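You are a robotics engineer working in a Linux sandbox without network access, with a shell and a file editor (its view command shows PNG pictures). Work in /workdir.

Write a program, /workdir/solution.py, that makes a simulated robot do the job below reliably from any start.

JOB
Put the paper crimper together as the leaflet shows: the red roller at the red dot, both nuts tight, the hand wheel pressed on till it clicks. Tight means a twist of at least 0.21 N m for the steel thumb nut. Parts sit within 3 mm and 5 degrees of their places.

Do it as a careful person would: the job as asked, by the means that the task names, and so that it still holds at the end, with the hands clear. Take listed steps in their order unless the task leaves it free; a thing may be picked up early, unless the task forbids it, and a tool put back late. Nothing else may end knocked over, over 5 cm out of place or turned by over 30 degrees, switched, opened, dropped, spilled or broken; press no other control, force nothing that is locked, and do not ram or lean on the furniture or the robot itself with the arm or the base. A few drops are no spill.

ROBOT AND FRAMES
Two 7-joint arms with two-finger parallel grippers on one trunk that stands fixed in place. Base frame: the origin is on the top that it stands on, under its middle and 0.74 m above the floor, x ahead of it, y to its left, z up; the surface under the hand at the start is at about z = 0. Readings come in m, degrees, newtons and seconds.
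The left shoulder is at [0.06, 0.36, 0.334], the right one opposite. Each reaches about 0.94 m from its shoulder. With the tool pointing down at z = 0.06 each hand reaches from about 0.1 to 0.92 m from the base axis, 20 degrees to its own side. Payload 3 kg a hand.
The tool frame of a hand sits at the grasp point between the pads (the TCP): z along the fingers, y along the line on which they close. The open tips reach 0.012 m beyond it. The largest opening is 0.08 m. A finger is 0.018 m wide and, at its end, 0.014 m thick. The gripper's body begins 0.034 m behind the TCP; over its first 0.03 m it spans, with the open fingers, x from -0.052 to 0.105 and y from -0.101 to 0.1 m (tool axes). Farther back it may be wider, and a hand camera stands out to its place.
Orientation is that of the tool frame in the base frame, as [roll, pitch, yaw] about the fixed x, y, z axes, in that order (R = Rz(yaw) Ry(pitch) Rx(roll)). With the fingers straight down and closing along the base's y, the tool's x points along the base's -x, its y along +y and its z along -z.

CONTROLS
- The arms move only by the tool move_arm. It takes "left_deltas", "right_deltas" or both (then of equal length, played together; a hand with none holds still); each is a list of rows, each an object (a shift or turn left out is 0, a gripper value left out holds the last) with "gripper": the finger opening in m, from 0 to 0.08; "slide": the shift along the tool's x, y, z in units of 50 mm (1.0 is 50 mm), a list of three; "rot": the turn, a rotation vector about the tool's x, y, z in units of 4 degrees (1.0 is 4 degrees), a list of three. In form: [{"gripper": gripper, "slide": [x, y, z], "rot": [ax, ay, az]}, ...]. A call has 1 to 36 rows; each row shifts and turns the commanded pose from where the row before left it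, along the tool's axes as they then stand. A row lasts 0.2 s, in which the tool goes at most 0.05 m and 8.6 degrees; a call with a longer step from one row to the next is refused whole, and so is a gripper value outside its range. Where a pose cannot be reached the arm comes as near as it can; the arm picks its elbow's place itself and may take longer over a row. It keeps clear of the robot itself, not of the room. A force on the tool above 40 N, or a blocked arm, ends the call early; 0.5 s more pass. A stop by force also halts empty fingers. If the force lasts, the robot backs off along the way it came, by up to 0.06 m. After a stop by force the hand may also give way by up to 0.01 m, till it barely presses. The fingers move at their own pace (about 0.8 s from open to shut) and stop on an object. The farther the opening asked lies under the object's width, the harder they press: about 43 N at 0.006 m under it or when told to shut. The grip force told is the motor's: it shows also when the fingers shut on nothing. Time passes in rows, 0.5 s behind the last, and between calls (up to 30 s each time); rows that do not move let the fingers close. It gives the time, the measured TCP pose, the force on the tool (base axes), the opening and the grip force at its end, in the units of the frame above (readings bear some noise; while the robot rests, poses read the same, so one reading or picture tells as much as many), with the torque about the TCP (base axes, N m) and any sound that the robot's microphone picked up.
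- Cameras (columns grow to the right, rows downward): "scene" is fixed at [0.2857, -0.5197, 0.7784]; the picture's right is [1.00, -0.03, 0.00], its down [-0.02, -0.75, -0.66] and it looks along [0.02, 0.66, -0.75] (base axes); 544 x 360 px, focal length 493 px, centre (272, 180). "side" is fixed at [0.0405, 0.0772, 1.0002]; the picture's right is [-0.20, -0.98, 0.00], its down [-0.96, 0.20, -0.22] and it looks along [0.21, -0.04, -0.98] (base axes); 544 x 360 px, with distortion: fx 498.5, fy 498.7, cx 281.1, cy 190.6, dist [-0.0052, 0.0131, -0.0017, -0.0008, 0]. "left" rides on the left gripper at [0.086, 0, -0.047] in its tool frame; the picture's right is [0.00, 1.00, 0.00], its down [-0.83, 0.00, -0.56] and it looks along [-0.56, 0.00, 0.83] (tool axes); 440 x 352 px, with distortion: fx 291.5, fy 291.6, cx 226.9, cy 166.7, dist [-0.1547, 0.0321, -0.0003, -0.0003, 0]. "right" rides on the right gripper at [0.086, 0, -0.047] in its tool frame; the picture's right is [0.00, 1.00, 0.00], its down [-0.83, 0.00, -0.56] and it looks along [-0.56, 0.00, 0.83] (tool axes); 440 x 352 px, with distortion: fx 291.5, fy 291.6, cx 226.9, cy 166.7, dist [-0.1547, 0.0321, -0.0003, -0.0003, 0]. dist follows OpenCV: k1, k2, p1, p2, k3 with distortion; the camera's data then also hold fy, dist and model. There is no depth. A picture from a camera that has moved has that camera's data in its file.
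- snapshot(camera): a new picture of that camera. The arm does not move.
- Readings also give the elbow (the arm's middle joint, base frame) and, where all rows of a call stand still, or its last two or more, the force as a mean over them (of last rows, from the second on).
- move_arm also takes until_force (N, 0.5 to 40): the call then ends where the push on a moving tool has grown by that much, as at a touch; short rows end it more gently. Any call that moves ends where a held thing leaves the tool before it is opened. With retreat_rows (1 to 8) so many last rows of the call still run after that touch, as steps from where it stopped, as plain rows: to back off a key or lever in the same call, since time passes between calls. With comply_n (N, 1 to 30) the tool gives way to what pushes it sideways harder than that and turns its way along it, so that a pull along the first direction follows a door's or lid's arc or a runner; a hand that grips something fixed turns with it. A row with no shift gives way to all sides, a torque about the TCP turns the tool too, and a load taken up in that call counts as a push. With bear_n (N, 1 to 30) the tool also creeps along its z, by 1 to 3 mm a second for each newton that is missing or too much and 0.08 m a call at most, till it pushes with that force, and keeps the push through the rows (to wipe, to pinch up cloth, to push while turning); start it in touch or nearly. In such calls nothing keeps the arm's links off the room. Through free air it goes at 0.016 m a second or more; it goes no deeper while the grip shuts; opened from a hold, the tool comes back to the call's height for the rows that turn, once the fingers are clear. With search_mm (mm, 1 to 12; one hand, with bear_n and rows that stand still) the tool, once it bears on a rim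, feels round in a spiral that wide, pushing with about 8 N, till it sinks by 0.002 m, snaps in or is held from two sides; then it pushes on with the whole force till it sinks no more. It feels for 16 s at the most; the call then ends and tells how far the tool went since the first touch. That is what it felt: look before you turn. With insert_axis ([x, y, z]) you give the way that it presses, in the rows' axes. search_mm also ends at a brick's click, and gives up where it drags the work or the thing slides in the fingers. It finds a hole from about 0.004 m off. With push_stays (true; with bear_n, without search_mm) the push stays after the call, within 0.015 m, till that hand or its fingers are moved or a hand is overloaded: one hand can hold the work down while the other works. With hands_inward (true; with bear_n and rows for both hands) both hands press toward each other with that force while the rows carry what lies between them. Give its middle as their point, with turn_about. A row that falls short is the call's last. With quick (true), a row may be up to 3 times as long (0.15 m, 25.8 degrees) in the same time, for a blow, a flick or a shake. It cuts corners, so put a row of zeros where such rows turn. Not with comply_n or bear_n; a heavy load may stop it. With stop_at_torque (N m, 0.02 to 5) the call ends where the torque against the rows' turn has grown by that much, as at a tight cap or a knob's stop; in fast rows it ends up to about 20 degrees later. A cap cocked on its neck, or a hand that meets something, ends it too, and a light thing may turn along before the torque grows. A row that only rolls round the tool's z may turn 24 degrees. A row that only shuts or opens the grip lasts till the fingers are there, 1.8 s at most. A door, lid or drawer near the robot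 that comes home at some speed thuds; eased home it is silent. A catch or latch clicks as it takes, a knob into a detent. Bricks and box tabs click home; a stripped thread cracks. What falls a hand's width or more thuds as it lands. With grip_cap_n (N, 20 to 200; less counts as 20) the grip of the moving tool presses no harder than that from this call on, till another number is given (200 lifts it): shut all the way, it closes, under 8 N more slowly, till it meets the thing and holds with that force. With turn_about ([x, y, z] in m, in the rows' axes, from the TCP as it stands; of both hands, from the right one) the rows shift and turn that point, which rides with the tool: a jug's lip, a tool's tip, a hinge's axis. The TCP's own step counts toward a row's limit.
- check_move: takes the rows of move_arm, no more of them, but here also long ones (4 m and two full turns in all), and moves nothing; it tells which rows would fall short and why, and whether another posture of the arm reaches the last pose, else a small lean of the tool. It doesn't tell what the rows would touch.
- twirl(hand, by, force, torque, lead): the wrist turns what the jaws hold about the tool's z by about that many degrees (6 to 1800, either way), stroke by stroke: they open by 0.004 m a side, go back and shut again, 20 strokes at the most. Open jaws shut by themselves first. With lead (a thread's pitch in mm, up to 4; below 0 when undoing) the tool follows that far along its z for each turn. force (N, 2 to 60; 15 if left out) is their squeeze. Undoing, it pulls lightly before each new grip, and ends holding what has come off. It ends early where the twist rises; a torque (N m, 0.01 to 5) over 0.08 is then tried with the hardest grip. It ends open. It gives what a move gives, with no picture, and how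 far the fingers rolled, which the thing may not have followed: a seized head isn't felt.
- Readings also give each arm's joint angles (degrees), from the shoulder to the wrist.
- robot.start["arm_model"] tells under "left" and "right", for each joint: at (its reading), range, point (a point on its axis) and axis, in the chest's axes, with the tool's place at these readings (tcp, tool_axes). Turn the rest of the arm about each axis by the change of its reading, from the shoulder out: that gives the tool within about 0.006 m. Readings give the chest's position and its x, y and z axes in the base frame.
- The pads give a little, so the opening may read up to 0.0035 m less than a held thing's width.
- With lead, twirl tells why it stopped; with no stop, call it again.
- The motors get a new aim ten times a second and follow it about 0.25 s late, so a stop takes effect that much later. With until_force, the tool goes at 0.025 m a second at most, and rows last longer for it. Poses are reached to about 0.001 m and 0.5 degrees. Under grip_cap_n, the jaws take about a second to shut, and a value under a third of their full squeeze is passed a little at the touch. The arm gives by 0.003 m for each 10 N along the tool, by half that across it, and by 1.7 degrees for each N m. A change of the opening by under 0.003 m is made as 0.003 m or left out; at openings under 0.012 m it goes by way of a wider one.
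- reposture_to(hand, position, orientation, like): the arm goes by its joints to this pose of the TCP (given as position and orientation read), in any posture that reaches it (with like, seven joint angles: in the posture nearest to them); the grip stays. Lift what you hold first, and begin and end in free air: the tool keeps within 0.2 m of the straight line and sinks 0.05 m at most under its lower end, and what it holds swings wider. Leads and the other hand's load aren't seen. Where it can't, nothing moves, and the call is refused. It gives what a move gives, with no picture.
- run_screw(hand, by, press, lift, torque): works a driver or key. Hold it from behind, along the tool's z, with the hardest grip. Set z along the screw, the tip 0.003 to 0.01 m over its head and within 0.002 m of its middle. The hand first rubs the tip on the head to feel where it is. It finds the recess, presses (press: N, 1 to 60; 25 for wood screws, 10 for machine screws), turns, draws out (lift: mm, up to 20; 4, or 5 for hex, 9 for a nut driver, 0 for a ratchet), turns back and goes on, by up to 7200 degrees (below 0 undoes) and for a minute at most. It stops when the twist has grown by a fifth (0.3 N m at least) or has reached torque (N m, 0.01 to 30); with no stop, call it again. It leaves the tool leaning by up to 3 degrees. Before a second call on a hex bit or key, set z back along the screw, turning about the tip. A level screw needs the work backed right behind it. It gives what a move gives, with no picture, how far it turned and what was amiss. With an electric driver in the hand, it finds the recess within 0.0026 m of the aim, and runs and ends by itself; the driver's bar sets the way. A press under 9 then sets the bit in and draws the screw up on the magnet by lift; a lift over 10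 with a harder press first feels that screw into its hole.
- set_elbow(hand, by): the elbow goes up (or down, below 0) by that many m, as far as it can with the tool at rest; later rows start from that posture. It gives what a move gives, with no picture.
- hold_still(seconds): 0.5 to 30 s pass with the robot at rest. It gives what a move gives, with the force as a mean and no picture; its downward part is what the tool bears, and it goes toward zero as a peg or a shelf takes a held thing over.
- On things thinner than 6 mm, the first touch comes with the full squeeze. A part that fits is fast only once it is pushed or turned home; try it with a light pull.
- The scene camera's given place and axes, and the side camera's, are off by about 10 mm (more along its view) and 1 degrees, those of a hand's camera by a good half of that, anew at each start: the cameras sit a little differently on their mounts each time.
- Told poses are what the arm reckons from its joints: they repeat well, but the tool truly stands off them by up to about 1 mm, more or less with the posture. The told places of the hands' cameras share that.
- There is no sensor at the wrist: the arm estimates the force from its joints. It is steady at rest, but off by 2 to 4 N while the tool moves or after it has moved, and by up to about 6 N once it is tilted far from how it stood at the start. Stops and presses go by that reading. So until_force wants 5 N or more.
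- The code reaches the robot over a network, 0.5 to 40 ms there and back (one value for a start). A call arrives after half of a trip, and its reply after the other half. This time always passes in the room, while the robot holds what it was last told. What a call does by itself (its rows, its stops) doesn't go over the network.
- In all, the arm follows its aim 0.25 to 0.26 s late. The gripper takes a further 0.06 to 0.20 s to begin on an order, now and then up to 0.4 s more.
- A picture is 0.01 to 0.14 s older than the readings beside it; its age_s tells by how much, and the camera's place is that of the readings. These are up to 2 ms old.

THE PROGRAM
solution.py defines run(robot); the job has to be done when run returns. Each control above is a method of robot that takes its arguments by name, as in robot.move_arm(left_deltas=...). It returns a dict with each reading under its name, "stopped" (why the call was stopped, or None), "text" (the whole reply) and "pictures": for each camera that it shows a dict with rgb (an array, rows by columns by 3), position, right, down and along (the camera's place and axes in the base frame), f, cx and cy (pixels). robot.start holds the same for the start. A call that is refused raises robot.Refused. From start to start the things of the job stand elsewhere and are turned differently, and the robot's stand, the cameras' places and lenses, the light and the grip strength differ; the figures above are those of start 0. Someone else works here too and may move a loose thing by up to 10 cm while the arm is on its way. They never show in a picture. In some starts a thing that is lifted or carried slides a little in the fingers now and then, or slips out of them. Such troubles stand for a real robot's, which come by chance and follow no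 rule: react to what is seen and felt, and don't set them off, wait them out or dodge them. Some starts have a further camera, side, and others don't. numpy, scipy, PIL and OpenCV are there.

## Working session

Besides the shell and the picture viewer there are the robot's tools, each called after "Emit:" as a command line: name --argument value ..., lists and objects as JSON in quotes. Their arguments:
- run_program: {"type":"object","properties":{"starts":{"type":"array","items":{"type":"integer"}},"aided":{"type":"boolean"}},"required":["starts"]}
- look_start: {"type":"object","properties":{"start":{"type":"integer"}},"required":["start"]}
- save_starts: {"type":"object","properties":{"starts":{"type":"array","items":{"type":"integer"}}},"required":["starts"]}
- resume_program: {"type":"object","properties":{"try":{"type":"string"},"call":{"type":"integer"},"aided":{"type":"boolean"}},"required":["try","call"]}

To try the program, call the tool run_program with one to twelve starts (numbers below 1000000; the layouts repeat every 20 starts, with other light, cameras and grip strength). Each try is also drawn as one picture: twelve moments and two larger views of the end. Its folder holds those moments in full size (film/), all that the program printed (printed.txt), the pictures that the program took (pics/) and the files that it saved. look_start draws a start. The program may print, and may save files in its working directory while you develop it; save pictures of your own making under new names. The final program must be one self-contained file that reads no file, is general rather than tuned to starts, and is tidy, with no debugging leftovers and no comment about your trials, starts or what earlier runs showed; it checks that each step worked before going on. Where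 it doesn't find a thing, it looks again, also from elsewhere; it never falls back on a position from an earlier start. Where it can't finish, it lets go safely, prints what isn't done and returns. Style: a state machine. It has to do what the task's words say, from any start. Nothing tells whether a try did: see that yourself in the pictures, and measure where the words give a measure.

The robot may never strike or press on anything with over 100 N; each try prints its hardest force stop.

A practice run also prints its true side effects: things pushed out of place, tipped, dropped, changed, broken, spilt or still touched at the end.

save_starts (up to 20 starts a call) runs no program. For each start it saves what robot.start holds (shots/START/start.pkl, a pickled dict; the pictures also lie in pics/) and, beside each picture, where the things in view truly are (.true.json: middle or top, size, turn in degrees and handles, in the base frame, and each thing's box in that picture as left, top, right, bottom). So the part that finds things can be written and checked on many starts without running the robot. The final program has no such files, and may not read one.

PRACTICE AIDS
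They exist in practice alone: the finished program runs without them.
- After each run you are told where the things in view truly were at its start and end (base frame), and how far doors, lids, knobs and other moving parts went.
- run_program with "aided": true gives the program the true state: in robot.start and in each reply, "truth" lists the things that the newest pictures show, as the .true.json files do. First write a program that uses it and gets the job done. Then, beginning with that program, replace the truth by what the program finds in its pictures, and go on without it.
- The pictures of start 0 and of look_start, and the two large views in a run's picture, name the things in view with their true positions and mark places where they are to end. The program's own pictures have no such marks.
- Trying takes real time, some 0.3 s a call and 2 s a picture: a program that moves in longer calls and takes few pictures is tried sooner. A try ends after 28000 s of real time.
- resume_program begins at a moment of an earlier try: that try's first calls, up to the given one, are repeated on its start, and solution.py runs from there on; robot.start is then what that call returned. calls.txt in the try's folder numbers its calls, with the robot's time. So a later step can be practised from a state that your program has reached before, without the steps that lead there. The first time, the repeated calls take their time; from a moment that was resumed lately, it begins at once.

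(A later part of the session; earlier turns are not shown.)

```bash
cd /workdir; cat src/70_bench.py src/75_errands.py
```

```text
# ---------------------------------------------------------------- what is known of the bench

@dataclass(frozen=True)
class Seat:
    """The place of a part in the crimper: x along the base and the height of its middle, in mm.

    A part that has to be fastened first comes to rest higher by slack.
    """

    label: str
    shape: Shape
    x: float
    height: float
    slack: float = 0.0


# The leaflet's steps in their order; within a step the order is free.
STEPS = [[Seat("lower bush", BUSH, x, 19) for x in (-15.5, 15.5)],
         [Seat("red roller", DRIVE, -15.5, 69)],
         [Seat("idle roller", IDLER, 15.5, 62)],
         [Seat("sleeve", SLEEVE, x, 58) for x in (-66, 66)],
         [Seat("plate", PLATE, 0, 103)],
         [Seat("upper bush", BUSH, x, 109) for x in (-15.5, 15.5)],
         [Seat("thumb nut", NUT, x, 117, 7.3) for x in (-66, 66)],
         [Seat("hand wheel", WHEEL, -15.5, 132.9, 1.2)]]
SEATS = [seat for step in STEPS for seat in step]


def level_gaps(points, others):
    """For each point the distance to the nearest of the others, seen from above."""
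    return cKDTree(others[:, :2]).query(points[:, :2])[0]


class Bench:
    """The things on the bench, as far as the pictures have shown them."""

    def __init__(self):
        self.things = []
        self.base = None
        self.dot_seen = False
        self.clutter = NO_POINTS
        self.walls = np.array(NEAREST_WALLS)
        self.refuted = []

    def others(self, *left_out):
        return [thing for thing in self.things if thing not in left_out]

    def loose(self, shape=None):
        return [thing for thing in self.things if thing.shape in KIT and not thing.fixed and shape in (None, thing.shape)]

    def around(self, things=None):
        skins = [thing.skin for thing in (self.things if things is None else things)]
        return Surroundings(np.vstack([self.clutter, *skins]), self.walls)

    def seated(self, seat):
        """The part as it is to sit in the crimper."""
        place = self.base.pose.place(seat.x * MM * X) * (1, 1, 0) + seat.height * MM * Z
        return Thing(seat.shape, Pose(place, self.base.pose.R), fixed=True)

    def occupant(self, seat):
        place = self.seated(seat).pose.p
        return next((thing for thing in self.things if thing.fixed and thing.shape is seat.shape
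                     and np.linalg.norm(thing.pose.p - place) < 0.01), None)

    def open_seats(self):
        """The seats that are still empty in the first step that has any."""
        return next(filter(None, ([seat for seat in step if not self.occupant(seat)] for step in STEPS)), [])

    def learn(self, views):
        """Finds what stands fast, and from that how the cameras sit. Tells whether the base was found."""
        mounts = list(dict.fromkeys(view.mount for view in views))
        for mount in mounts:
            mount.grey = np.median([view.table_colour() for view in views if view.mount is mount], axis=0)
        bases = guess_slabs(views, BASE)
        slabs = bases + guess_slabs(views, PLATE, bases) + guess_slabs(views, BLOCK, (), 2)
        for mount in mounts:
            trial = [replace(slab) for slab in slabs]
            fit(trial, [on_floor(slab) for slab in trial], [view for view in views if view.mount is mount], trial,
                (12, 8, 5, 3, 2, 1.5, 1, 1), mount)
        fit(trial, [on_floor(slab) for slab in trial], views, trial)
        if not bases or agreement(trial[0], views, trial) < BELIEVED:
            return False
        self.base = replace(trial[0], fixed=True)
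        self.things = [self.base] + [slab for slab in trial[1:] if agreement(slab, views, trial) > BELIEVED]
        leaflet = find_leaflet(views, self.base, self.things)
        self.things.append(leaflet)
        self.walls = np.array([leaflet.skin[:, 0].max() + 5 * MM, find_wall(views, self.things)])
        return True

    def check(self, views, held=()):
        """Fits the loose things that the pictures show, and forgets those that are gone. Gives these."""
        gone = []
        for thing in [thing for thing in self.things if not thing.fixed]:
            others = self.others(thing) + list(held)
            clear = [view for view in views if shown(thing, view, others)]
            if not clear:
                continue
            trial, clear = replace(thing), best_views(thing, clear, others, 5)
            fit([trial], [on_floor(trial)], clear, others)
            if likeness(trial, clear, others) < SUSPECTED:
                gone.append(thing)
            elif len(clear) > 2:
                thing.pose = trial.pose
        self.things = self.others(*gone)
        return gone

    def complete(self, views):
        """Looks for the red dot and the parts that are not known yet."""
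        for shape, count in ((BLOCK, 2), *KIT.items()):
            missing = count - sum(thing.shape is shape for thing in self.things)
            found = find_parts(views, shape, self.things, missing) if missing > 0 else []
            self.things += [thing for thing in found if thing.score > SURE or not self.is_refuted(thing)]
        for sleeve in self.loose(SLEEVE):
            peg = replace(resting(PEG, sleeve.pose.p, sleeve.foot), fixed=True)
            if upright(sleeve) and sleeve.foot > 0.02 and not overlaps_peg(peg, self.things):
                self.things.append(peg)
        self.look_for_dot(views)

    def is_refuted(self, thing):
        return any(other.shape is thing.shape and flat(other.pose.p - thing.pose.p) < 0.012 for other in self.refuted)

    def look_for_dot(self, views):
        side = None if self.dot_seen else find_dot(views, self.base, self.things)
        if side == 1:
            self.base.pose = Pose(self.base.pose.p, self.base.pose.R @ about(Z, 180))
        self.dot_seen = self.dot_seen or side is not None

    def resting_on(self, thing):
        """The loose parts that lie on the thing."""
        return [other for other in self.loose() if other is not thing and other.foot > thing.pose.p[2]
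                and level_gaps(other.skin, thing.skin).min() < 3 * MM]

    def blocking(self, seat):
        """The loose parts that are in the way of a seat's part."""
        part = self.seated(seat)
        return [other for other in self.loose()
                if other.top > part.foot and level_gaps(other.skin, part.skin).min() < 2 * MM]

    def free_places(self, thing, count=4):
        """Some places on the bare table with much room around them, away from the crimper."""
        places = GRID[::6, ::6].reshape(-1, 3)
        taken = np.vstack([self.clutter, *[other.skin for other in self.others(thing)]])
        room = np.minimum(level_gaps(places, taken), (self.walls - places[:, :2]).min(1) - 0.1)
        room = np.minimum(room, np.minimum(level_gaps(places, self.base.skin) - 0.04, places[:, 0] - 0.14))
        worth = np.minimum(room, 0.08) - 0.08 * np.linalg.norm(places - thing.pose.p, axis=1)
        worth[room < np.linalg.norm(thing.shape.skin[:, :2], axis=1).max() + 0.012] = -np.inf
        chosen = []
        while len(chosen) < count and worth.max() > -np.inf:
            chosen.append(places[worth.argmax()])
            worth[np.linalg.norm(places - chosen[-1], axis=1) < 0.08] = -np.inf
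        return chosen


def overlaps_peg(peg, things):
    return any(thing.shape is PEG and flat(thing.pose.p - peg.pose.p) < 0.01 for thing in things)


def shown(thing, view, others):
    """Whether most of the thing is in a picture, near enough and not hidden."""
    points = thing.skin[::5]
    return (np.linalg.norm(view.eye.p - thing.pose.p) < 0.45
            and (view.shows(points) & ~behind(points, view.eye.p, others, thing)).mean() > 0.6)


# ---------------------------------------------------------------- deciding what to do next

@dataclass
class Errand:
    """A plan with its purpose: to bring a part to a seat or, without one, to lay it down elsewhere."""

    plan: Plan
    seat: Seat = None


def seat_goals(bench, seat):
    pose = bench.seated(seat).pose.shifted(seat.slack * MM * Z)
    if seat.shape.is_round:
        return [(goal, 0.0) for goal in around_the_axis(pose.p)]
    return [(Pose(pose.p, pose.R @ about(Z, yaw)), 0.0) for yaw in (0, 180)]


def table_goals(bench, thing, tilts):
    """The poses on the free places of the table with one of the tilts; each of these has a cost."""
    goals = []
    for (rank, place), (tilt, cost) in itertools.product(enumerate(bench.free_places(thing)), tilts):
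        middle = resting(thing.shape, place, 0.0, tilt).pose.p
        goals += [(goal, cost + 0.2 * rank) for goal in around_the_axis(middle, tilt, 30)]
    return goals


def both_ways(tilts):
    return [(side * tilt, cost) for tilt, cost in tilts for side in ((1, -1) if tilt else (1,))]


def plan_seating(bench, thing, seat, arms, things):
    """The plan to bring a part straight to its seat among these things, or None."""
    long = thing.shape.half > 0.03
    if thing.shape.is_round and not (upright(thing) or long) or set(bench.blocking(seat) + bench.resting_on(thing)) & set(things):
        return None
    holds = straight_holds(thing) if thing.shape is NUT else square_holds(thing)
    return plan_move(thing, holds, seat_goals(bench, seat), arms, bench.around(things), enough=1.5)


def plan_laying(bench, thing, arms, things):
    """The plan to lay a part on a free place, as near to upright as the hand can turn it, or None."""
    if set(bench.resting_on(thing)) & set(things):
        return None
    around, small = bench.around(things), thing.shape.is_round and thing.shape.half < 0.03
    if upright(thing) or not thing.shape.is_round:
        ways = [(square_holds, [(0, 0.0)])]
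    elif thing.tilt > 120:
        ways = [(square_holds, both_ways([(90, 0.0), (100, 0.3), (108, 1.5)] if small else [(90, 0.0)])),
                (square_holds, [(180, 0.0)])]
    else:
        ways = [(square_holds, both_ways([(0, 0.0), (10, 0.5), (20, 2.0)]))] if small else []
        ways += [(square_holds, both_ways([(thing.tilt, 0.0)])), (rough_holds, [(thing.tilt, 0.0)])]
    plans = (plan_move(thing, holds(thing), table_goals(bench, thing, tilts), arms, around, enough=3.0)
             for holds, tilts in ways)
    return next(filter(None, plans), None)


def grasp_cost(bench, thing, arms, things):
    """What it costs to take a part from among these things."""
    plan = plan_move(thing, square_holds(thing), None, dict.fromkeys(arms, 0.0), bench.around(things), 10.0, 2.0)
    return plan.cost if plan else 10.0


def later_trouble(bench, thing, seats, arms):
    """What it will cost to take a part once these seats are filled, if that is more than it does now."""
    if level_gaps(thing.skin, bench.base.skin).min() > 0.11:
        return 0.0
    standing = bench.others(*bench.loose())
    later = grasp_cost(bench, thing, arms, standing + [bench.seated(seat) for seat in seats])
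    return later if later > AWKWARD / 2 and grasp_cost(bench, thing, arms, standing) < later - 1 else 0.0


def plan_clearing(bench, places, is_freed, arms, *spared):
    """The plan to lay aside a loose part near the places without which is_freed holds, or None."""
    def distance(other):
        return level_gaps(other.skin, np.array(places)).min()

    near = sorted((other for other in bench.loose() if other not in spared and distance(other) < 0.15), key=distance)
    if not near or not is_freed(bench.others(*spared, *near)):
        return None
    culprits = [other for other in near if is_freed(bench.others(*spared, other))]
    return next(filter(None, (plan_laying(bench, other, arms, bench.others(other)) for other in culprits + near)), None)


def plan_rescue(bench, thing, arms):
    """The plan to lay a part aside or, where that cannot be done yet, one that is in its way."""
    return (plan_laying(bench, thing, arms, bench.others(thing))
            or plan_clearing(bench, [thing.pose.p], lambda things: plan_laying(bench, thing, arms, things), arms, thing))


def next_errand(bench, seats, arms):
    """What brings the present step on, or None. Parts that the step would shut in are taken out first."""
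    parts = bench.loose(seats[0].shape)
    for thing in bench.loose():
        if thing not in parts and later_trouble(bench, thing, seats, arms) > AWKWARD:
            plan = plan_rescue(bench, thing, arms)
            if plan:
                return Errand(plan)
    urgency = dict.fromkeys(parts, 0.0)
    if len(parts) > len(seats):
        urgency = {thing: later_trouble(bench, thing, SEATS[:7], arms) + 5 * (thing.foot > 5 * MM) for thing in parts}
    errands = [Errand(plan, seat) for thing, seat in itertools.product(parts, seats)
               if (plan := plan_seating(bench, thing, seat, arms, bench.others(thing)))]
    if errands:
        return min(errands, key=lambda errand: errand.plan.cost - urgency[errand.plan.thing])
    for thing, seat in itertools.product(parts, seats):
        plan = plan_clearing(bench, [thing.pose.p, bench.seated(seat).pose.p],
                             lambda things: plan_seating(bench, thing, seat, arms, things), arms, thing)
        if plan:
            return Errand(plan)
    plan = next(filter(None, (plan_rescue(bench, thing, arms) for thing in sorted(parts, key=lambda part: part.tilt))), None)
    return plan and Errand(plan)


def viewpoints(bench, thing, arm, count=3):
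    """Stances from which the arm's camera sees the thing from near and from different sides."""
    around, others, points = bench.around(), bench.others(thing), thing.skin[::5]
    options = []
    for yaw in range(0, 360, 30):
        tools = [Pose(thing.pose.p * (1, 1, 0) + (thing.top + rise) * Z - 0.2 * rise * heading(yaw), tool_axes(yaw))
                 for rise in (0.08, 0.12, 0.17)]
        candidates = [Stance(thing.pose, tool, arm.opening,
                             rank / 2 + 8 * behind(points, tool.place(CAMERA), others, thing).mean())
                      for rank, tool in enumerate(tools)
                      if min(around.hand_gap(tool), around.finger_gap(tool, arm.opening)) > 0.015]
        options += filter(None, [best_stance(arm, candidates, around, 8.0)])
    chosen = []
    for stance in sorted(options, key=lambda stance: stance.cost):
        if all(stance.tool.apart(other.tool)[1] > 80 for other in chosen):
            chosen.append(stance)
    return sorted(chosen[:count], key=lambda stance: stance.q[6])
```

```bash
cd /workdir; cat src/80_job.py; cat dev.py; cat rl.py
```

```text
# ---------------------------------------------------------------- the job

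PATIENCE = 8            # setbacks or detours in a row after which the job is given up
SEATED = 2 * MM         # how far over its seat a part may rest
TOUCH = 7               # N
TIGHT = 0.28            # N m


class Job:
    """A state machine: each state is a method that does one thing and gives the next state."""

    def __init__(self, robot):
        self.robot = robot
        self.left, self.right = Arm(robot, "left"), Arm(robot, "right")
        self.left.twin, self.right.twin = self.right, self.left
        self.arm = self.right
        self.bench = Bench()
        self.errand = None
        self.suspect = None
        self.held = None
        self.hold = None
        self.setbacks = 0
        self.detours = 0
        self.searches = 0
        self.doubts = []

    def run(self):
        state = self.begin
        while state:
            try:
                state = state()
            except (Setback, self.robot.Refused) as trouble:
                print(f"{state.__name__}: {trouble}")
                self.setbacks += 1
                state = self.recover if self.setbacks <= PATIENCE else self.give_up

    # -- helpers

    @property
    def plan(self):
        return self.errand.plan

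    def arms(self):
        """What it costs to use each arm."""
        return {self.arm: 0.0, self.arm.twin: 1.5}

    def park(self, arm):
        if np.abs(arm.q - arm.parked).max() > 3:
            travel(arm, arm.chain.forward(arm.parked)[0], arm.parked, self.bench.around())

    def use(self, arm):
        self.park(arm.twin)
        self.arm = arm

    def make_round(self, arm):
        """Pictures of the whole bench."""
        self.use(arm)
        swivel, stops = ROUNDS[arm.name]
        poses = [Pose(np.array([x, y, 0.3 + 0.015 * (self.searches % 3)]), tool_axes(yaw, -10 - 6 * (self.searches % 3)))
                 for x, y, yaw in stops]
        travel(arm, poses[0], arm.chain.posture(poses[0], swivel), self.bench.around())
        arm.grip(0.08)
        views = []
        for pose in poses:
            arm.feel(pose, 0.045)
            views.append(arm.look())
        return views

    def look_closely(self, thing):
        """Pictures of a thing from several sides."""
        stops = viewpoints(self.bench, thing, self.arm)
        if len(stops) < 2 and len(other := viewpoints(self.bench, thing, self.arm.twin)) > len(stops):
            self.use(self.arm.twin)
            stops = other
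        views = []
        for stance in stops:
            travel(self.arm, stance.tool, stance.q, self.bench.around())
            descend(self.arm, stance, 0.0)
            views.append(self.arm.look())
        return views

    def still_holding(self):
        return abs(self.arm.opening - self.hold.width) < self.hold.play

    def held_now(self):
        """The held part where it is now."""
        if not self.still_holding():
            raise Setback(f"the {self.held.shape.name} is not in the hand")
        self.held.pose = self.arm.tool @ self.hold.pose
        return self.held

    def tool_for(self, pose):
        """The hand's pose that has the held part at this pose, its foot exactly so even if the hand leans."""
        tool = pose @ self.hold.pose.inverse()
        foot = self.hold.pose.place(-self.held.shape.half * Z)
        return tool.shifted((self.arm.aim.R - self.arm.tool.R) @ foot)

    def let_go(self):
        """Opens the fingers and rises off the part, which is a thing on the bench again."""
        thing, self.held = self.held_now(), None
        self.bench.things.append(thing)
        self.arm.grip(self.plan.put.opening)
        return thing

    def back_off(self, thing):
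        self.arm.move(self.arm.aim.shifted(max(0.045, thing.top + 0.03 - self.arm.tool.p[2]) * Z), 0.012)

    # -- finding out

    def begin(self):
        """Gets to know the bench and the cameras."""
        views = self.make_round(self.left) + self.make_round(self.right)
        if not self.bench.learn(views):
            self.searches += 1
            raise Setback("the crimper's base is not found")
        self.bench.complete(views)
        self.bench.clutter = find_clutter(views, self.bench.things)
        return self.choose

    def survey(self):
        """Looks over the bench again: first with the arm at work, and with the other if a part is still missing."""
        self.searches += 1
        views = []
        for arm in (self.arm, self.arm.twin):
            views += self.make_round(arm)
            self.bench.check(views)
            self.bench.complete(views)
            if sum(thing.shape in KIT and (thing.fixed or thing.score > BELIEVED) for thing in self.bench.things) == len(SEATS):
                break
        return self.choose

    def inspect(self):
        """Finds out from near how a doubtful part lies, and whether it is one at all."""
        thing, bench = self.suspect, self.bench
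        views = self.look_closely(thing)
        bench.things.remove(thing)
        found = [part for part in find_parts(views, thing.shape, bench.things, 1) if part.score > BELIEVED - 0.05]
        if not found:
            bench.refuted.append(thing)
            raise Setback(f"no {thing.shape.name} shows where one was expected")
        bench.things.append(replace(found[0], inspected=True))
        return self.choose

    def choose(self):
        """Decides which part goes where next."""
        seats = self.bench.open_seats()
        if not seats:
            return self.finish
        if seats[0].shape is DRIVE and not self.bench.dot_seen:
            raise Setback("the red dot is not found")
        if not self.bench.loose(seats[0].shape):
            raise Setback(f"no {seats[0].shape.name} is found")
        self.errand = next_errand(self.bench, seats, self.arms())
        if self.errand is None:
            raise Setback(f"there is no way to bring the {seats[0].label} to its place")
        thing = self.plan.thing
        if thing.shape.is_round and not thing.inspected and (thing.score < BELIEVED + 0.05 or not upright(thing)):
            self.suspect = thing
            return self.inspect
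        self.detours += self.errand.seat is None
        return self.approach if self.detours <= 2 * PATIENCE else self.give_up

    # -- fetching a part

    def approach(self):
        """Brings the open hand over the part, and makes sure that all still lies as it did."""
        arm, thing, pick, bench = self.plan.arm, self.plan.thing, self.plan.pick, self.bench
        self.use(arm)
        travel(arm, pick.tool, pick.q, bench.around())
        arm.grip(pick.opening)
        if gone := bench.check([arm.look()]):
            raise Setback(f"the {gone[0].shape.name} is no longer where it was")
        descend(arm, pick, max(0.045, thing.top + 0.03 - pick.tool.p[2]))
        view, before = arm.look(), thing.pose
        if gone := bench.check([view]):
            raise Setback(f"the {gone[0].shape.name} is no longer where it was")
        fit([thing], [on_floor(thing, 2 * MM)], [view], bench.things)
        distance, angle = before.apart(thing.pose)
        if distance > 3 * MM or angle > 8:
            self.detours += 1
            return self.choose
        change = thing.pose @ before.inverse()
        pick.tool, pick.thing = change @ pick.tool, change @ pick.thing
        return self.grasp

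    def grasp(self):
        """Shuts the fingers on the part and lifts it."""
        arm, thing, pick, hold = self.arm, self.plan.thing, self.plan.pick, self.plan.hold
        arm.move(pick.tool.shifted(max(8 * MM, thing.top + 0.015 - pick.tool.p[2]) * Z), 0.015)
        if arm.feel(pick.tool, 3 * MM, until_force=10) and arm.tool.apart(pick.tool)[0] > 2.5 * MM:
            arm.failed.append(pick.tool)
            raise Setback(f"the fingers met something beside the {thing.shape.name}")
        measured = arm.tool.inverse() @ pick.thing
        arm.grip(0.0)
        if abs(arm.opening - hold.width) > hold.play:
            thing.inspected, thing.score = False, 0.0
            raise Setback(f"the fingers did not get the {thing.shape.name}")
        # The pads centre the part and square it to themselves; in their plane it stays as it was.
        lean = rotvec_of(measured.R @ hold.pose.R.T)[1]
        place = np.array([measured.p[0], hold.pose.p[1], measured.p[2]])
        self.hold = replace(hold, pose=Pose(place, turn(lean * Y) @ hold.pose.R), width=arm.opening)
        self.held = thing
        self.bench.things.remove(thing)
        arm.move(arm.aim.shifted(0.024 * Z), 4 * MM)
        return self.carry

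    def carry(self):
        """Takes the part to above where it is to go."""
        put = self.plan.put
        travel(self.arm, put.tool, put.q, self.bench.around(), self.hold.pose.place(self.held_now().shape.skin))
        self.held_now()
        return self.insert if self.errand.seat else self.lay

    def lay(self):
        """Sets the part down on the table."""
        arm, put = self.arm, self.plan.put
        descend(arm, put, 0.015)
        arm.feel(self.tool_for(put.thing).shifted(-3 * MM * Z), 2 * MM, until_force=TOUCH - 1)
        thing = self.let_go()
        self.back_off(thing)
        thing.inspected, thing.score = False, 0.0
        self.suspect = thing
        return self.inspect

    # -- putting it in its place

    def insert(self):
        """Lowers the part into its seat, and feels round for it where it rests too high."""
        arm, put, seat = self.arm, self.plan.put, self.errand.seat
        part = self.bench.seated(seat)
        standing = np.vstack([thing.skin for thing in self.bench.things if thing.fixed and thing.shape is not LEAFLET])
        entry = standing[level_gaps(standing, part.skin) < 3 * MM, 2].max() - part.foot - seat.slack * MM
        descend(arm, put, entry + 0.02)
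        arm.move(self.tool_for(put.thing).shifted((entry + 5 * MM) * Z), 0.008)
        for reach in (0, 4, 7, 11):
            if reach:
                arm.play([{}, {}], bear_n=10, search_mm=reach, insert_axis=(-arm.tool.R[2]).tolist())
                if self.held_now().pose.p[2] - put.thing.p[2] < SEATED:
                    break
            goal = arm.aim.shifted((put.thing.p - self.held_now().pose.p) * Z) if reach else self.tool_for(put.thing)
            arm.feel(goal.shifted(-6 * MM * Z), (2 if entry < 0.04 else 4) * MM, until_force=TOUCH)
            if self.held_now().pose.p[2] - put.thing.p[2] < SEATED:
                break
        else:
            raise Setback(f"the {seat.label} does not go in")
        return {NUT: self.screw, WHEEL: self.press}.get(seat.shape, self.release)

    def screw(self):
        """Runs the nut down its stud and pulls it tight."""
        arm = self.arm
        thing, self.held = self.held_now(), None
        self.bench.things.append(thing)
        for _ in range(7):
            arm.take(self.robot.twirl(hand=arm.name, by=720, lead=1.25, torque=TIGHT, force=15))
            if "torque" in (arm.stopped or ""):
                break
        else:
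            self.doubts.append("a thumb nut slipped in the fingers before its twist could be measured")
        start = Pose(arm.tool.p, arm.tool.R)
        for _ in range(3):
            arm.move(start @ Pose(np.zeros(3), about(Z, -12)))
            arm.grip(0.0)
            arm.feel(start @ Pose(np.zeros(3), about(Z, 12)), 2 * MM, sweep=2.0, stop_at_torque=0.6)
            arm.grip(self.plan.put.opening)
        self.back_off(thing)
        return self.verify

    def press(self):
        """Presses the hand wheel on till it clicks."""
        arm = self.arm
        arm.heard = ""
        for force in (20, 28, 36):
            arm.feel(arm.aim.shifted(-0.016 * Z), 1.5 * MM, until_force=force)
            if "snap" in arm.heard or "click" in arm.heard:
                return self.release
        raise Setback("the hand wheel does not click")

    def release(self):
        self.back_off(self.let_go())
        return self.verify

    def verify(self):
        """Looks whether the part sits in its place."""
        thing, seat, bench = self.plan.thing, self.errand.seat, self.bench
        part, others, views = bench.seated(seat), bench.others(thing), [self.arm.look()]
        thing.pose = part.pose
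        if not sits(thing, views, others) and not sits(thing, views + self.look_closely(thing), others):
            bench.things.remove(thing)
            raise Setback(f"the {seat.label} is not in its place")
        thing.fixed = True
        bench.look_for_dot(views)
        print(f"{seat.label}: in place")
        self.setbacks = self.detours = 0
        return self.choose

    # -- when something goes wrong, and at the end

    def recover(self):
        """Frees the hand, laying aside what it holds, and has the bench looked at again."""
        arm, bench = self.arm, self.bench
        if self.held and self.still_holding():
            thing, around = self.held_now(), bench.around()
            tilt = angle_between(self.plan.pick.thing.axis, Z) if thing.shape.is_round else 0.0
            goals = table_goals(bench, thing, both_ways([(tilt, 0.0)])) + [(self.plan.pick.thing, 3.0)]
            put = best_stance(arm, put_stances(goals, self.hold, around), around)
            if put is None:
                return self.give_up
            self.errand = Errand(replace(self.plan, put=put, goals=goals))
            return self.carry
        self.held = None
        if arm.tool.p[2] < TRAVEL_LEVEL:
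            arm.grip(max(arm.opening, self.plan.pick.opening if self.errand else 0.0))
            arm.feel(arm.aim.shifted(0.04 * Z), 0.01)
        return self.survey if bench.base else self.begin

    def give_up(self):
        """Sets down what is in the hand, as softly as can be."""
        arm = self.arm
        try:
            if self.held and self.still_holding():
                arm.feel(arm.aim.shifted(-self.held_now().foot * Z), 4 * MM, until_force=TOUCH)
                self.back_off(self.let_go())
        except (Setback, self.robot.Refused) as trouble:
            print(f"give_up: {trouble}")
        return self.finish

    def finish(self):
        """Takes the hands away and tells how the job stands."""
        for arm in (self.arm, self.arm.twin):
            try:
                self.park(arm)
            except (Setback, self.robot.Refused) as trouble:
                print(f"finish: {trouble}")
        missing = [seat.label for seat in SEATS if not (self.bench.base and self.bench.occupant(seat))]
        print(f"Not done: {', '.join(missing)}." if missing else "The crimper is put together.")
        for doubt in self.doubts:
            print(f"Not confirmed: {doubt}.")
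        return None


def sits(thing, views, others):
    """Whether the pictures show the thing at its pose."""
    trial = replace(thing)
    fit([trial], [freedom(np.eye(3) * 1.5 * MM)], views, others)
    return likeness(trial, views, others) > SUSPECTED and trial.pose.apart(thing.pose)[0] < 3 * MM


def run(robot):
    Job(robot).run()


# ================================================================ development hooks
import pickle, time, os, traceback
np.set_printoptions(precision=1, suppress=True, linewidth=200)
LOG=open('log.txt','w'); T0=time.time(); VIEWS=[]; CUR={'state':'','truth':None,'n':0}
def log(*a): print(f'[{time.time()-T0:.0f}s c{CUR["n"]}]',*a,file=LOG,flush=True)
TN={BUSH:'brass bush',NUT:'steel thumb nut',WHEEL:'hand wheel',SLEEVE:'spacer sleeve',DRIVE:'drive roller',IDLER:'idle roller',PLATE:'bearing plate',BLOCK:'parts block'}
def desc(t): return f"{t.shape.name}{t.pose.p*1e3} t{t.tilt:.0f} s{t.score:.2f}"
def true_of(t):
    c=[x for x in (CUR['truth'] or []) if x['name']==TN.get(t.shape)]
    return min(c,key=lambda x:np.linalg.norm(x['centre']-t.pose.p)) if c else None
class Spy:
    def __init__(s,r): s.r=r; s.start=r.start; s.Refused=r.Refused
    def __getattr__(s,n):
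        def f(**k):
            CUR['n']+=1
            try: r=getattr(s.r,n)(**k)
            except s.r.Refused as e: log('   REFUSED',n,e); raise
            if n=='snapshot': CUR['truth']=r.get('truth'); CUR['pic']=r['pictures'][k['camera']]
            elif n=='check_move':
                if any('fall short' in q for q in r): log('   check',r['text'][:200])
            else:
                h=k.get('hand') or ('left' if 'left_deltas' in k else 'right')
                o={a:b for a,b in k.items() if a in('until_force','search_mm','stop_at_torque','torque')}
                log('    ',n[:5],h[0],np.array(r[h+'_position'])*1e3,'w%.1f'%(r[h+'_gripper_width']*1e3),'F',r[h+'_force'],o or '',(r.get('stopped') or '')[:110].replace('stopped in ',''),r.get('heard') or '',r.get('fingers rolled') or '')
            return r
        return f
_look=Arm.look
def look(self):
    v=_look(self); j=CUR['job']
    ok,jpg=cv2.imencode('.png',np.asarray(CUR['pic']['rgb']))
    VIEWS.append(dict(tag=CUR['state'],truth=CUR['truth'],hand=self.name,pic=CUR['pic'],p=self.tool.p,R=self.tool.R,w=self.opening,q=self.q,n=CUR['n'],
        err=self.mount.error,grey=self.mount.grey,things=[(t.shape.name,t.pose.p,t.pose.R,t.fixed) for t in j.bench.things],
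        held=j.held and (j.held.shape.name,j.hold.pose.p,j.hold.pose.R)))
    return v
Arm.look=look
_check=Bench.check
def check(self,views,held=()):
    before={t:t.pose for t in self.things}; g=_check(self,views,held)
    for t in g:
        x=true_of(t); log('  GONE',desc(t),x and (x['centre'],x['tilt']))
    return g
Bench.check=check
def snap_state(j):
    b=j.bench
    return dict(things=[(t.shape.name,t.pose.p,t.pose.R,t.fixed,t.score,t.inspected) for t in b.things],clutter=b.clutter,walls=b.walls,dot=b.dot_seen,arm=j.arm.name,n=CUR['n'],
      mounts={a.name:(a.mount.error,a.mount.grey) for a in (j.left,j.right)},failed={a.name:[(p.p,p.R) for p in a.failed] for a in (j.left,j.right)})
STATES=[]
def wrap_state(name):
    f=getattr(Job,name)
    def g(self):
        CUR['state']=name; CUR['job']=self; log(name); t=time.time()
        if name=='choose': STATES.append(snap_state(self))
        try: r=f(self)
        except Setback as e: log('  SETBACK',e); raise
        if name in('begin','survey','inspect'):
            log('  walls',self.bench.walls*1e3,'dot',self.bench.dot_seen,'base',self.bench.base.pose.p*1e3,'%.1f'%bearing(self.bench.base.pose.R[:,0]),'; '.join(desc(t) for t in self.bench.loose()))
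        if name=='choose' and r!=self.finish:
            p=self.plan; yp=lambda s:f"yaw{bearing(np.cross(Z,s.tool.R[:,1])*-1):.0f} pit{math.degrees(math.asin(np.clip(-s.tool.R[2,0],-1,1))):.0f} o{s.opening*1e3:.0f} c{s.cost:.1f}"
            log(f"  PLAN {time.time()-t:.0f}s",p.arm.name,desc(p.thing),'->',self.errand.seat and (self.errand.seat.label,self.errand.seat.x) or f"table{p.put.thing.p*1e3} t{angle_between(p.put.thing.axis,Z):.0f}",f"cost {p.cost:.1f} hold",p.hold.pose.p*1e3,'|',yp(p.pick),'|',yp(p.put))
        if name=='approach' and (x:=true_of(self.plan.thing)): log('  err',(self.plan.thing.pose.p-x['centre'])*1e3)
        if name=='carry':
            v=self.arm.look(); x=true_of(self.held)
            if x: log('  slid',(x['centre']-self.held.pose.p)@self.arm.tool.R*1e3,'tilt',x['tilt'],'%.1f'%self.held.tilt)
        if name=='insert': log('  over seat',(self.held.pose.p-self.plan.put.thing.p)*1e3)
        if name=='verify' and (x:=true_of(self.plan.thing)): log('  true seat',(x['centre']-self.plan.thing.pose.p)*1e3,x['tilt'])
        return r
    g.__name__=name; setattr(Job,name,g)
for n in 'begin survey inspect choose approach grasp carry lay insert screw press release verify recover give_up finish'.split(): wrap_state(n)
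_sits=sits
def sits(thing,views,others):
    trial=replace(thing); fit([trial],[freedom(np.eye(3)*1.5*MM)],views,others); log('  sits %.2f'%likeness(trial,views,others),(trial.pose.p-thing.pose.p)*1e3)
    return _sits(thing,views,others)
SHAPES={s.name:s for s in (BASE,PLATE,BLOCK,LEAFLET,BUSH,NUT,WHEEL,SLEEVE,DRIVE,IDLER,PEG)}
def restore(j,st):
    b=j.bench; b.things=[Thing(SHAPES[n],Pose(p,R),f,s,i) for n,p,R,f,s,i in st['things']]; b.base=b.things[0]
    b.clutter,b.walls,b.dot_seen=st['clutter'],st['walls'],st['dot']; j.arm=getattr(j,st['arm'])
    for a in (j.left,j.right):
        a.mount.correct(st['mounts'][a.name][0]); a.mount.grey=st['mounts'][a.name][1]; a.failed=[Pose(*x) for x in st['failed'][a.name]]
def run(robot):
    import builtins; out=[]
    global print
    try:
        if globals().get('RESUME'):
            st=[s for s in pickle.load(open(f'/workdir/runs/{RESUME[0]}/states.pkl','rb')) if s['n']==RESUME[1]][0]
            s0=pickle.load(open('/workdir/shots/0/start.pkl','rb')); robot.start=dict(s0,**robot.hold_still(seconds=0.5)); CUR['n']=RESUME[1]+1
            j=Job(Spy(robot)); restore(j,st); j.begin=j.choose
        else: j=Job(Spy(robot))
        j.run()
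    finally:
        pickle.dump(VIEWS,open('views.pkl','wb')); pickle.dump(STATES,open('states.pkl','wb')); log('END')
from k import *
import pickle,glob,time
np.set_printoptions(precision=1,suppress=True,linewidth=200)
SHAPES={s.name:s for s in (BASE,PLATE,BLOCK,LEAFLET,BUSH,NUT,WHEEL,SLEEVE,DRIVE,IDLER,PEG)}
TN={BUSH:'brass bush',NUT:'steel thumb nut',WHEEL:'hand wheel',SLEEVE:'spacer sleeve',DRIVE:'drive roller',IDLER:'idle roller',PLATE:'bearing plate',BLOCK:'parts block'}
def rdir(r): return glob.glob(f'/workdir/runs/{r}*')[0]
def desc(t): return f"{t.shape.name}{t.pose.p*1e3} t{t.tilt:.0f} s{t.score:.2f}"
def views(r):
    raw=pickle.load(open(rdir(r)+'/views.pkl','rb')); M={}
    for x in raw[::-1]:
        if x['hand'] not in M: m=M[x['hand']]=Mount(); m.correct(x['err']); m.grey=x['grey']
    out=[]
    for x in raw:
        v=View(x['pic'],M[x['hand']],Pose(x['p'],x['R']),x['w']); v.tag,v.n,v.truth,v.hand=x['tag'],x['n'],x['truth'],x['hand']
        v.things=[Thing(SHAPES[n],Pose(p,R),f) for n,p,R,f in x['things']]
        v.held=x['held'] and Thing(SHAPES[x['held'][0]],v.tool@Pose(*x['held'][1:])); out.append(v)
    return out
def true_of(t,truth):
    c=[x for x in (truth or []) if x['name']==TN.get(t.shape)]
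    return min(c,key=lambda x:np.linalg.norm(x['centre']-t.pose.p)) if c else None
class R_: pass
def job(i=0):
    r=R_(); r.start=pickle.load(open(f'/workdir/shots/{i}/start.pkl','rb')); return Job(r)
def state(r,n):
    st=[s for s in pickle.load(open(rdir(r)+'/states.pkl','rb')) if s['n']==n][0]; j=job()
    b=j.bench; b.things=[Thing(SHAPES[n],Pose(p,R),f,s,i) for n,p,R,f,s,i in st['things']]; b.base=b.things[0]
    b.clutter,b.walls,b.dot_seen=st['clutter'],st['walls'],st['dot']; j.arm=getattr(j,st['arm'])
    for a in (j.left,j.right): a.failed=[Pose(*x) for x in st['failed'][a.name]]
    return j
def pdesc(e):
    if e is None: return 'NONE'
    p=e.plan; yp=lambda s:f"y{bearing(np.cross(Z,s.tool.R[:,1])*-1):.0f} p{math.degrees(math.asin(np.clip(-s.tool.R[2,0],-1,1))):.0f} c{s.cost:.1f}"
    return f"{p.arm.name[0]} {desc(p.thing)[:-6]} -> {e.seat and (e.seat.label,e.seat.x) or f'table{p.put.thing.p*1e3} t{angle_between(p.put.thing.axis,Z):.0f}'} cost {p.cost:.1f} | {yp(p.pick)} | {yp(p.put)}"
```

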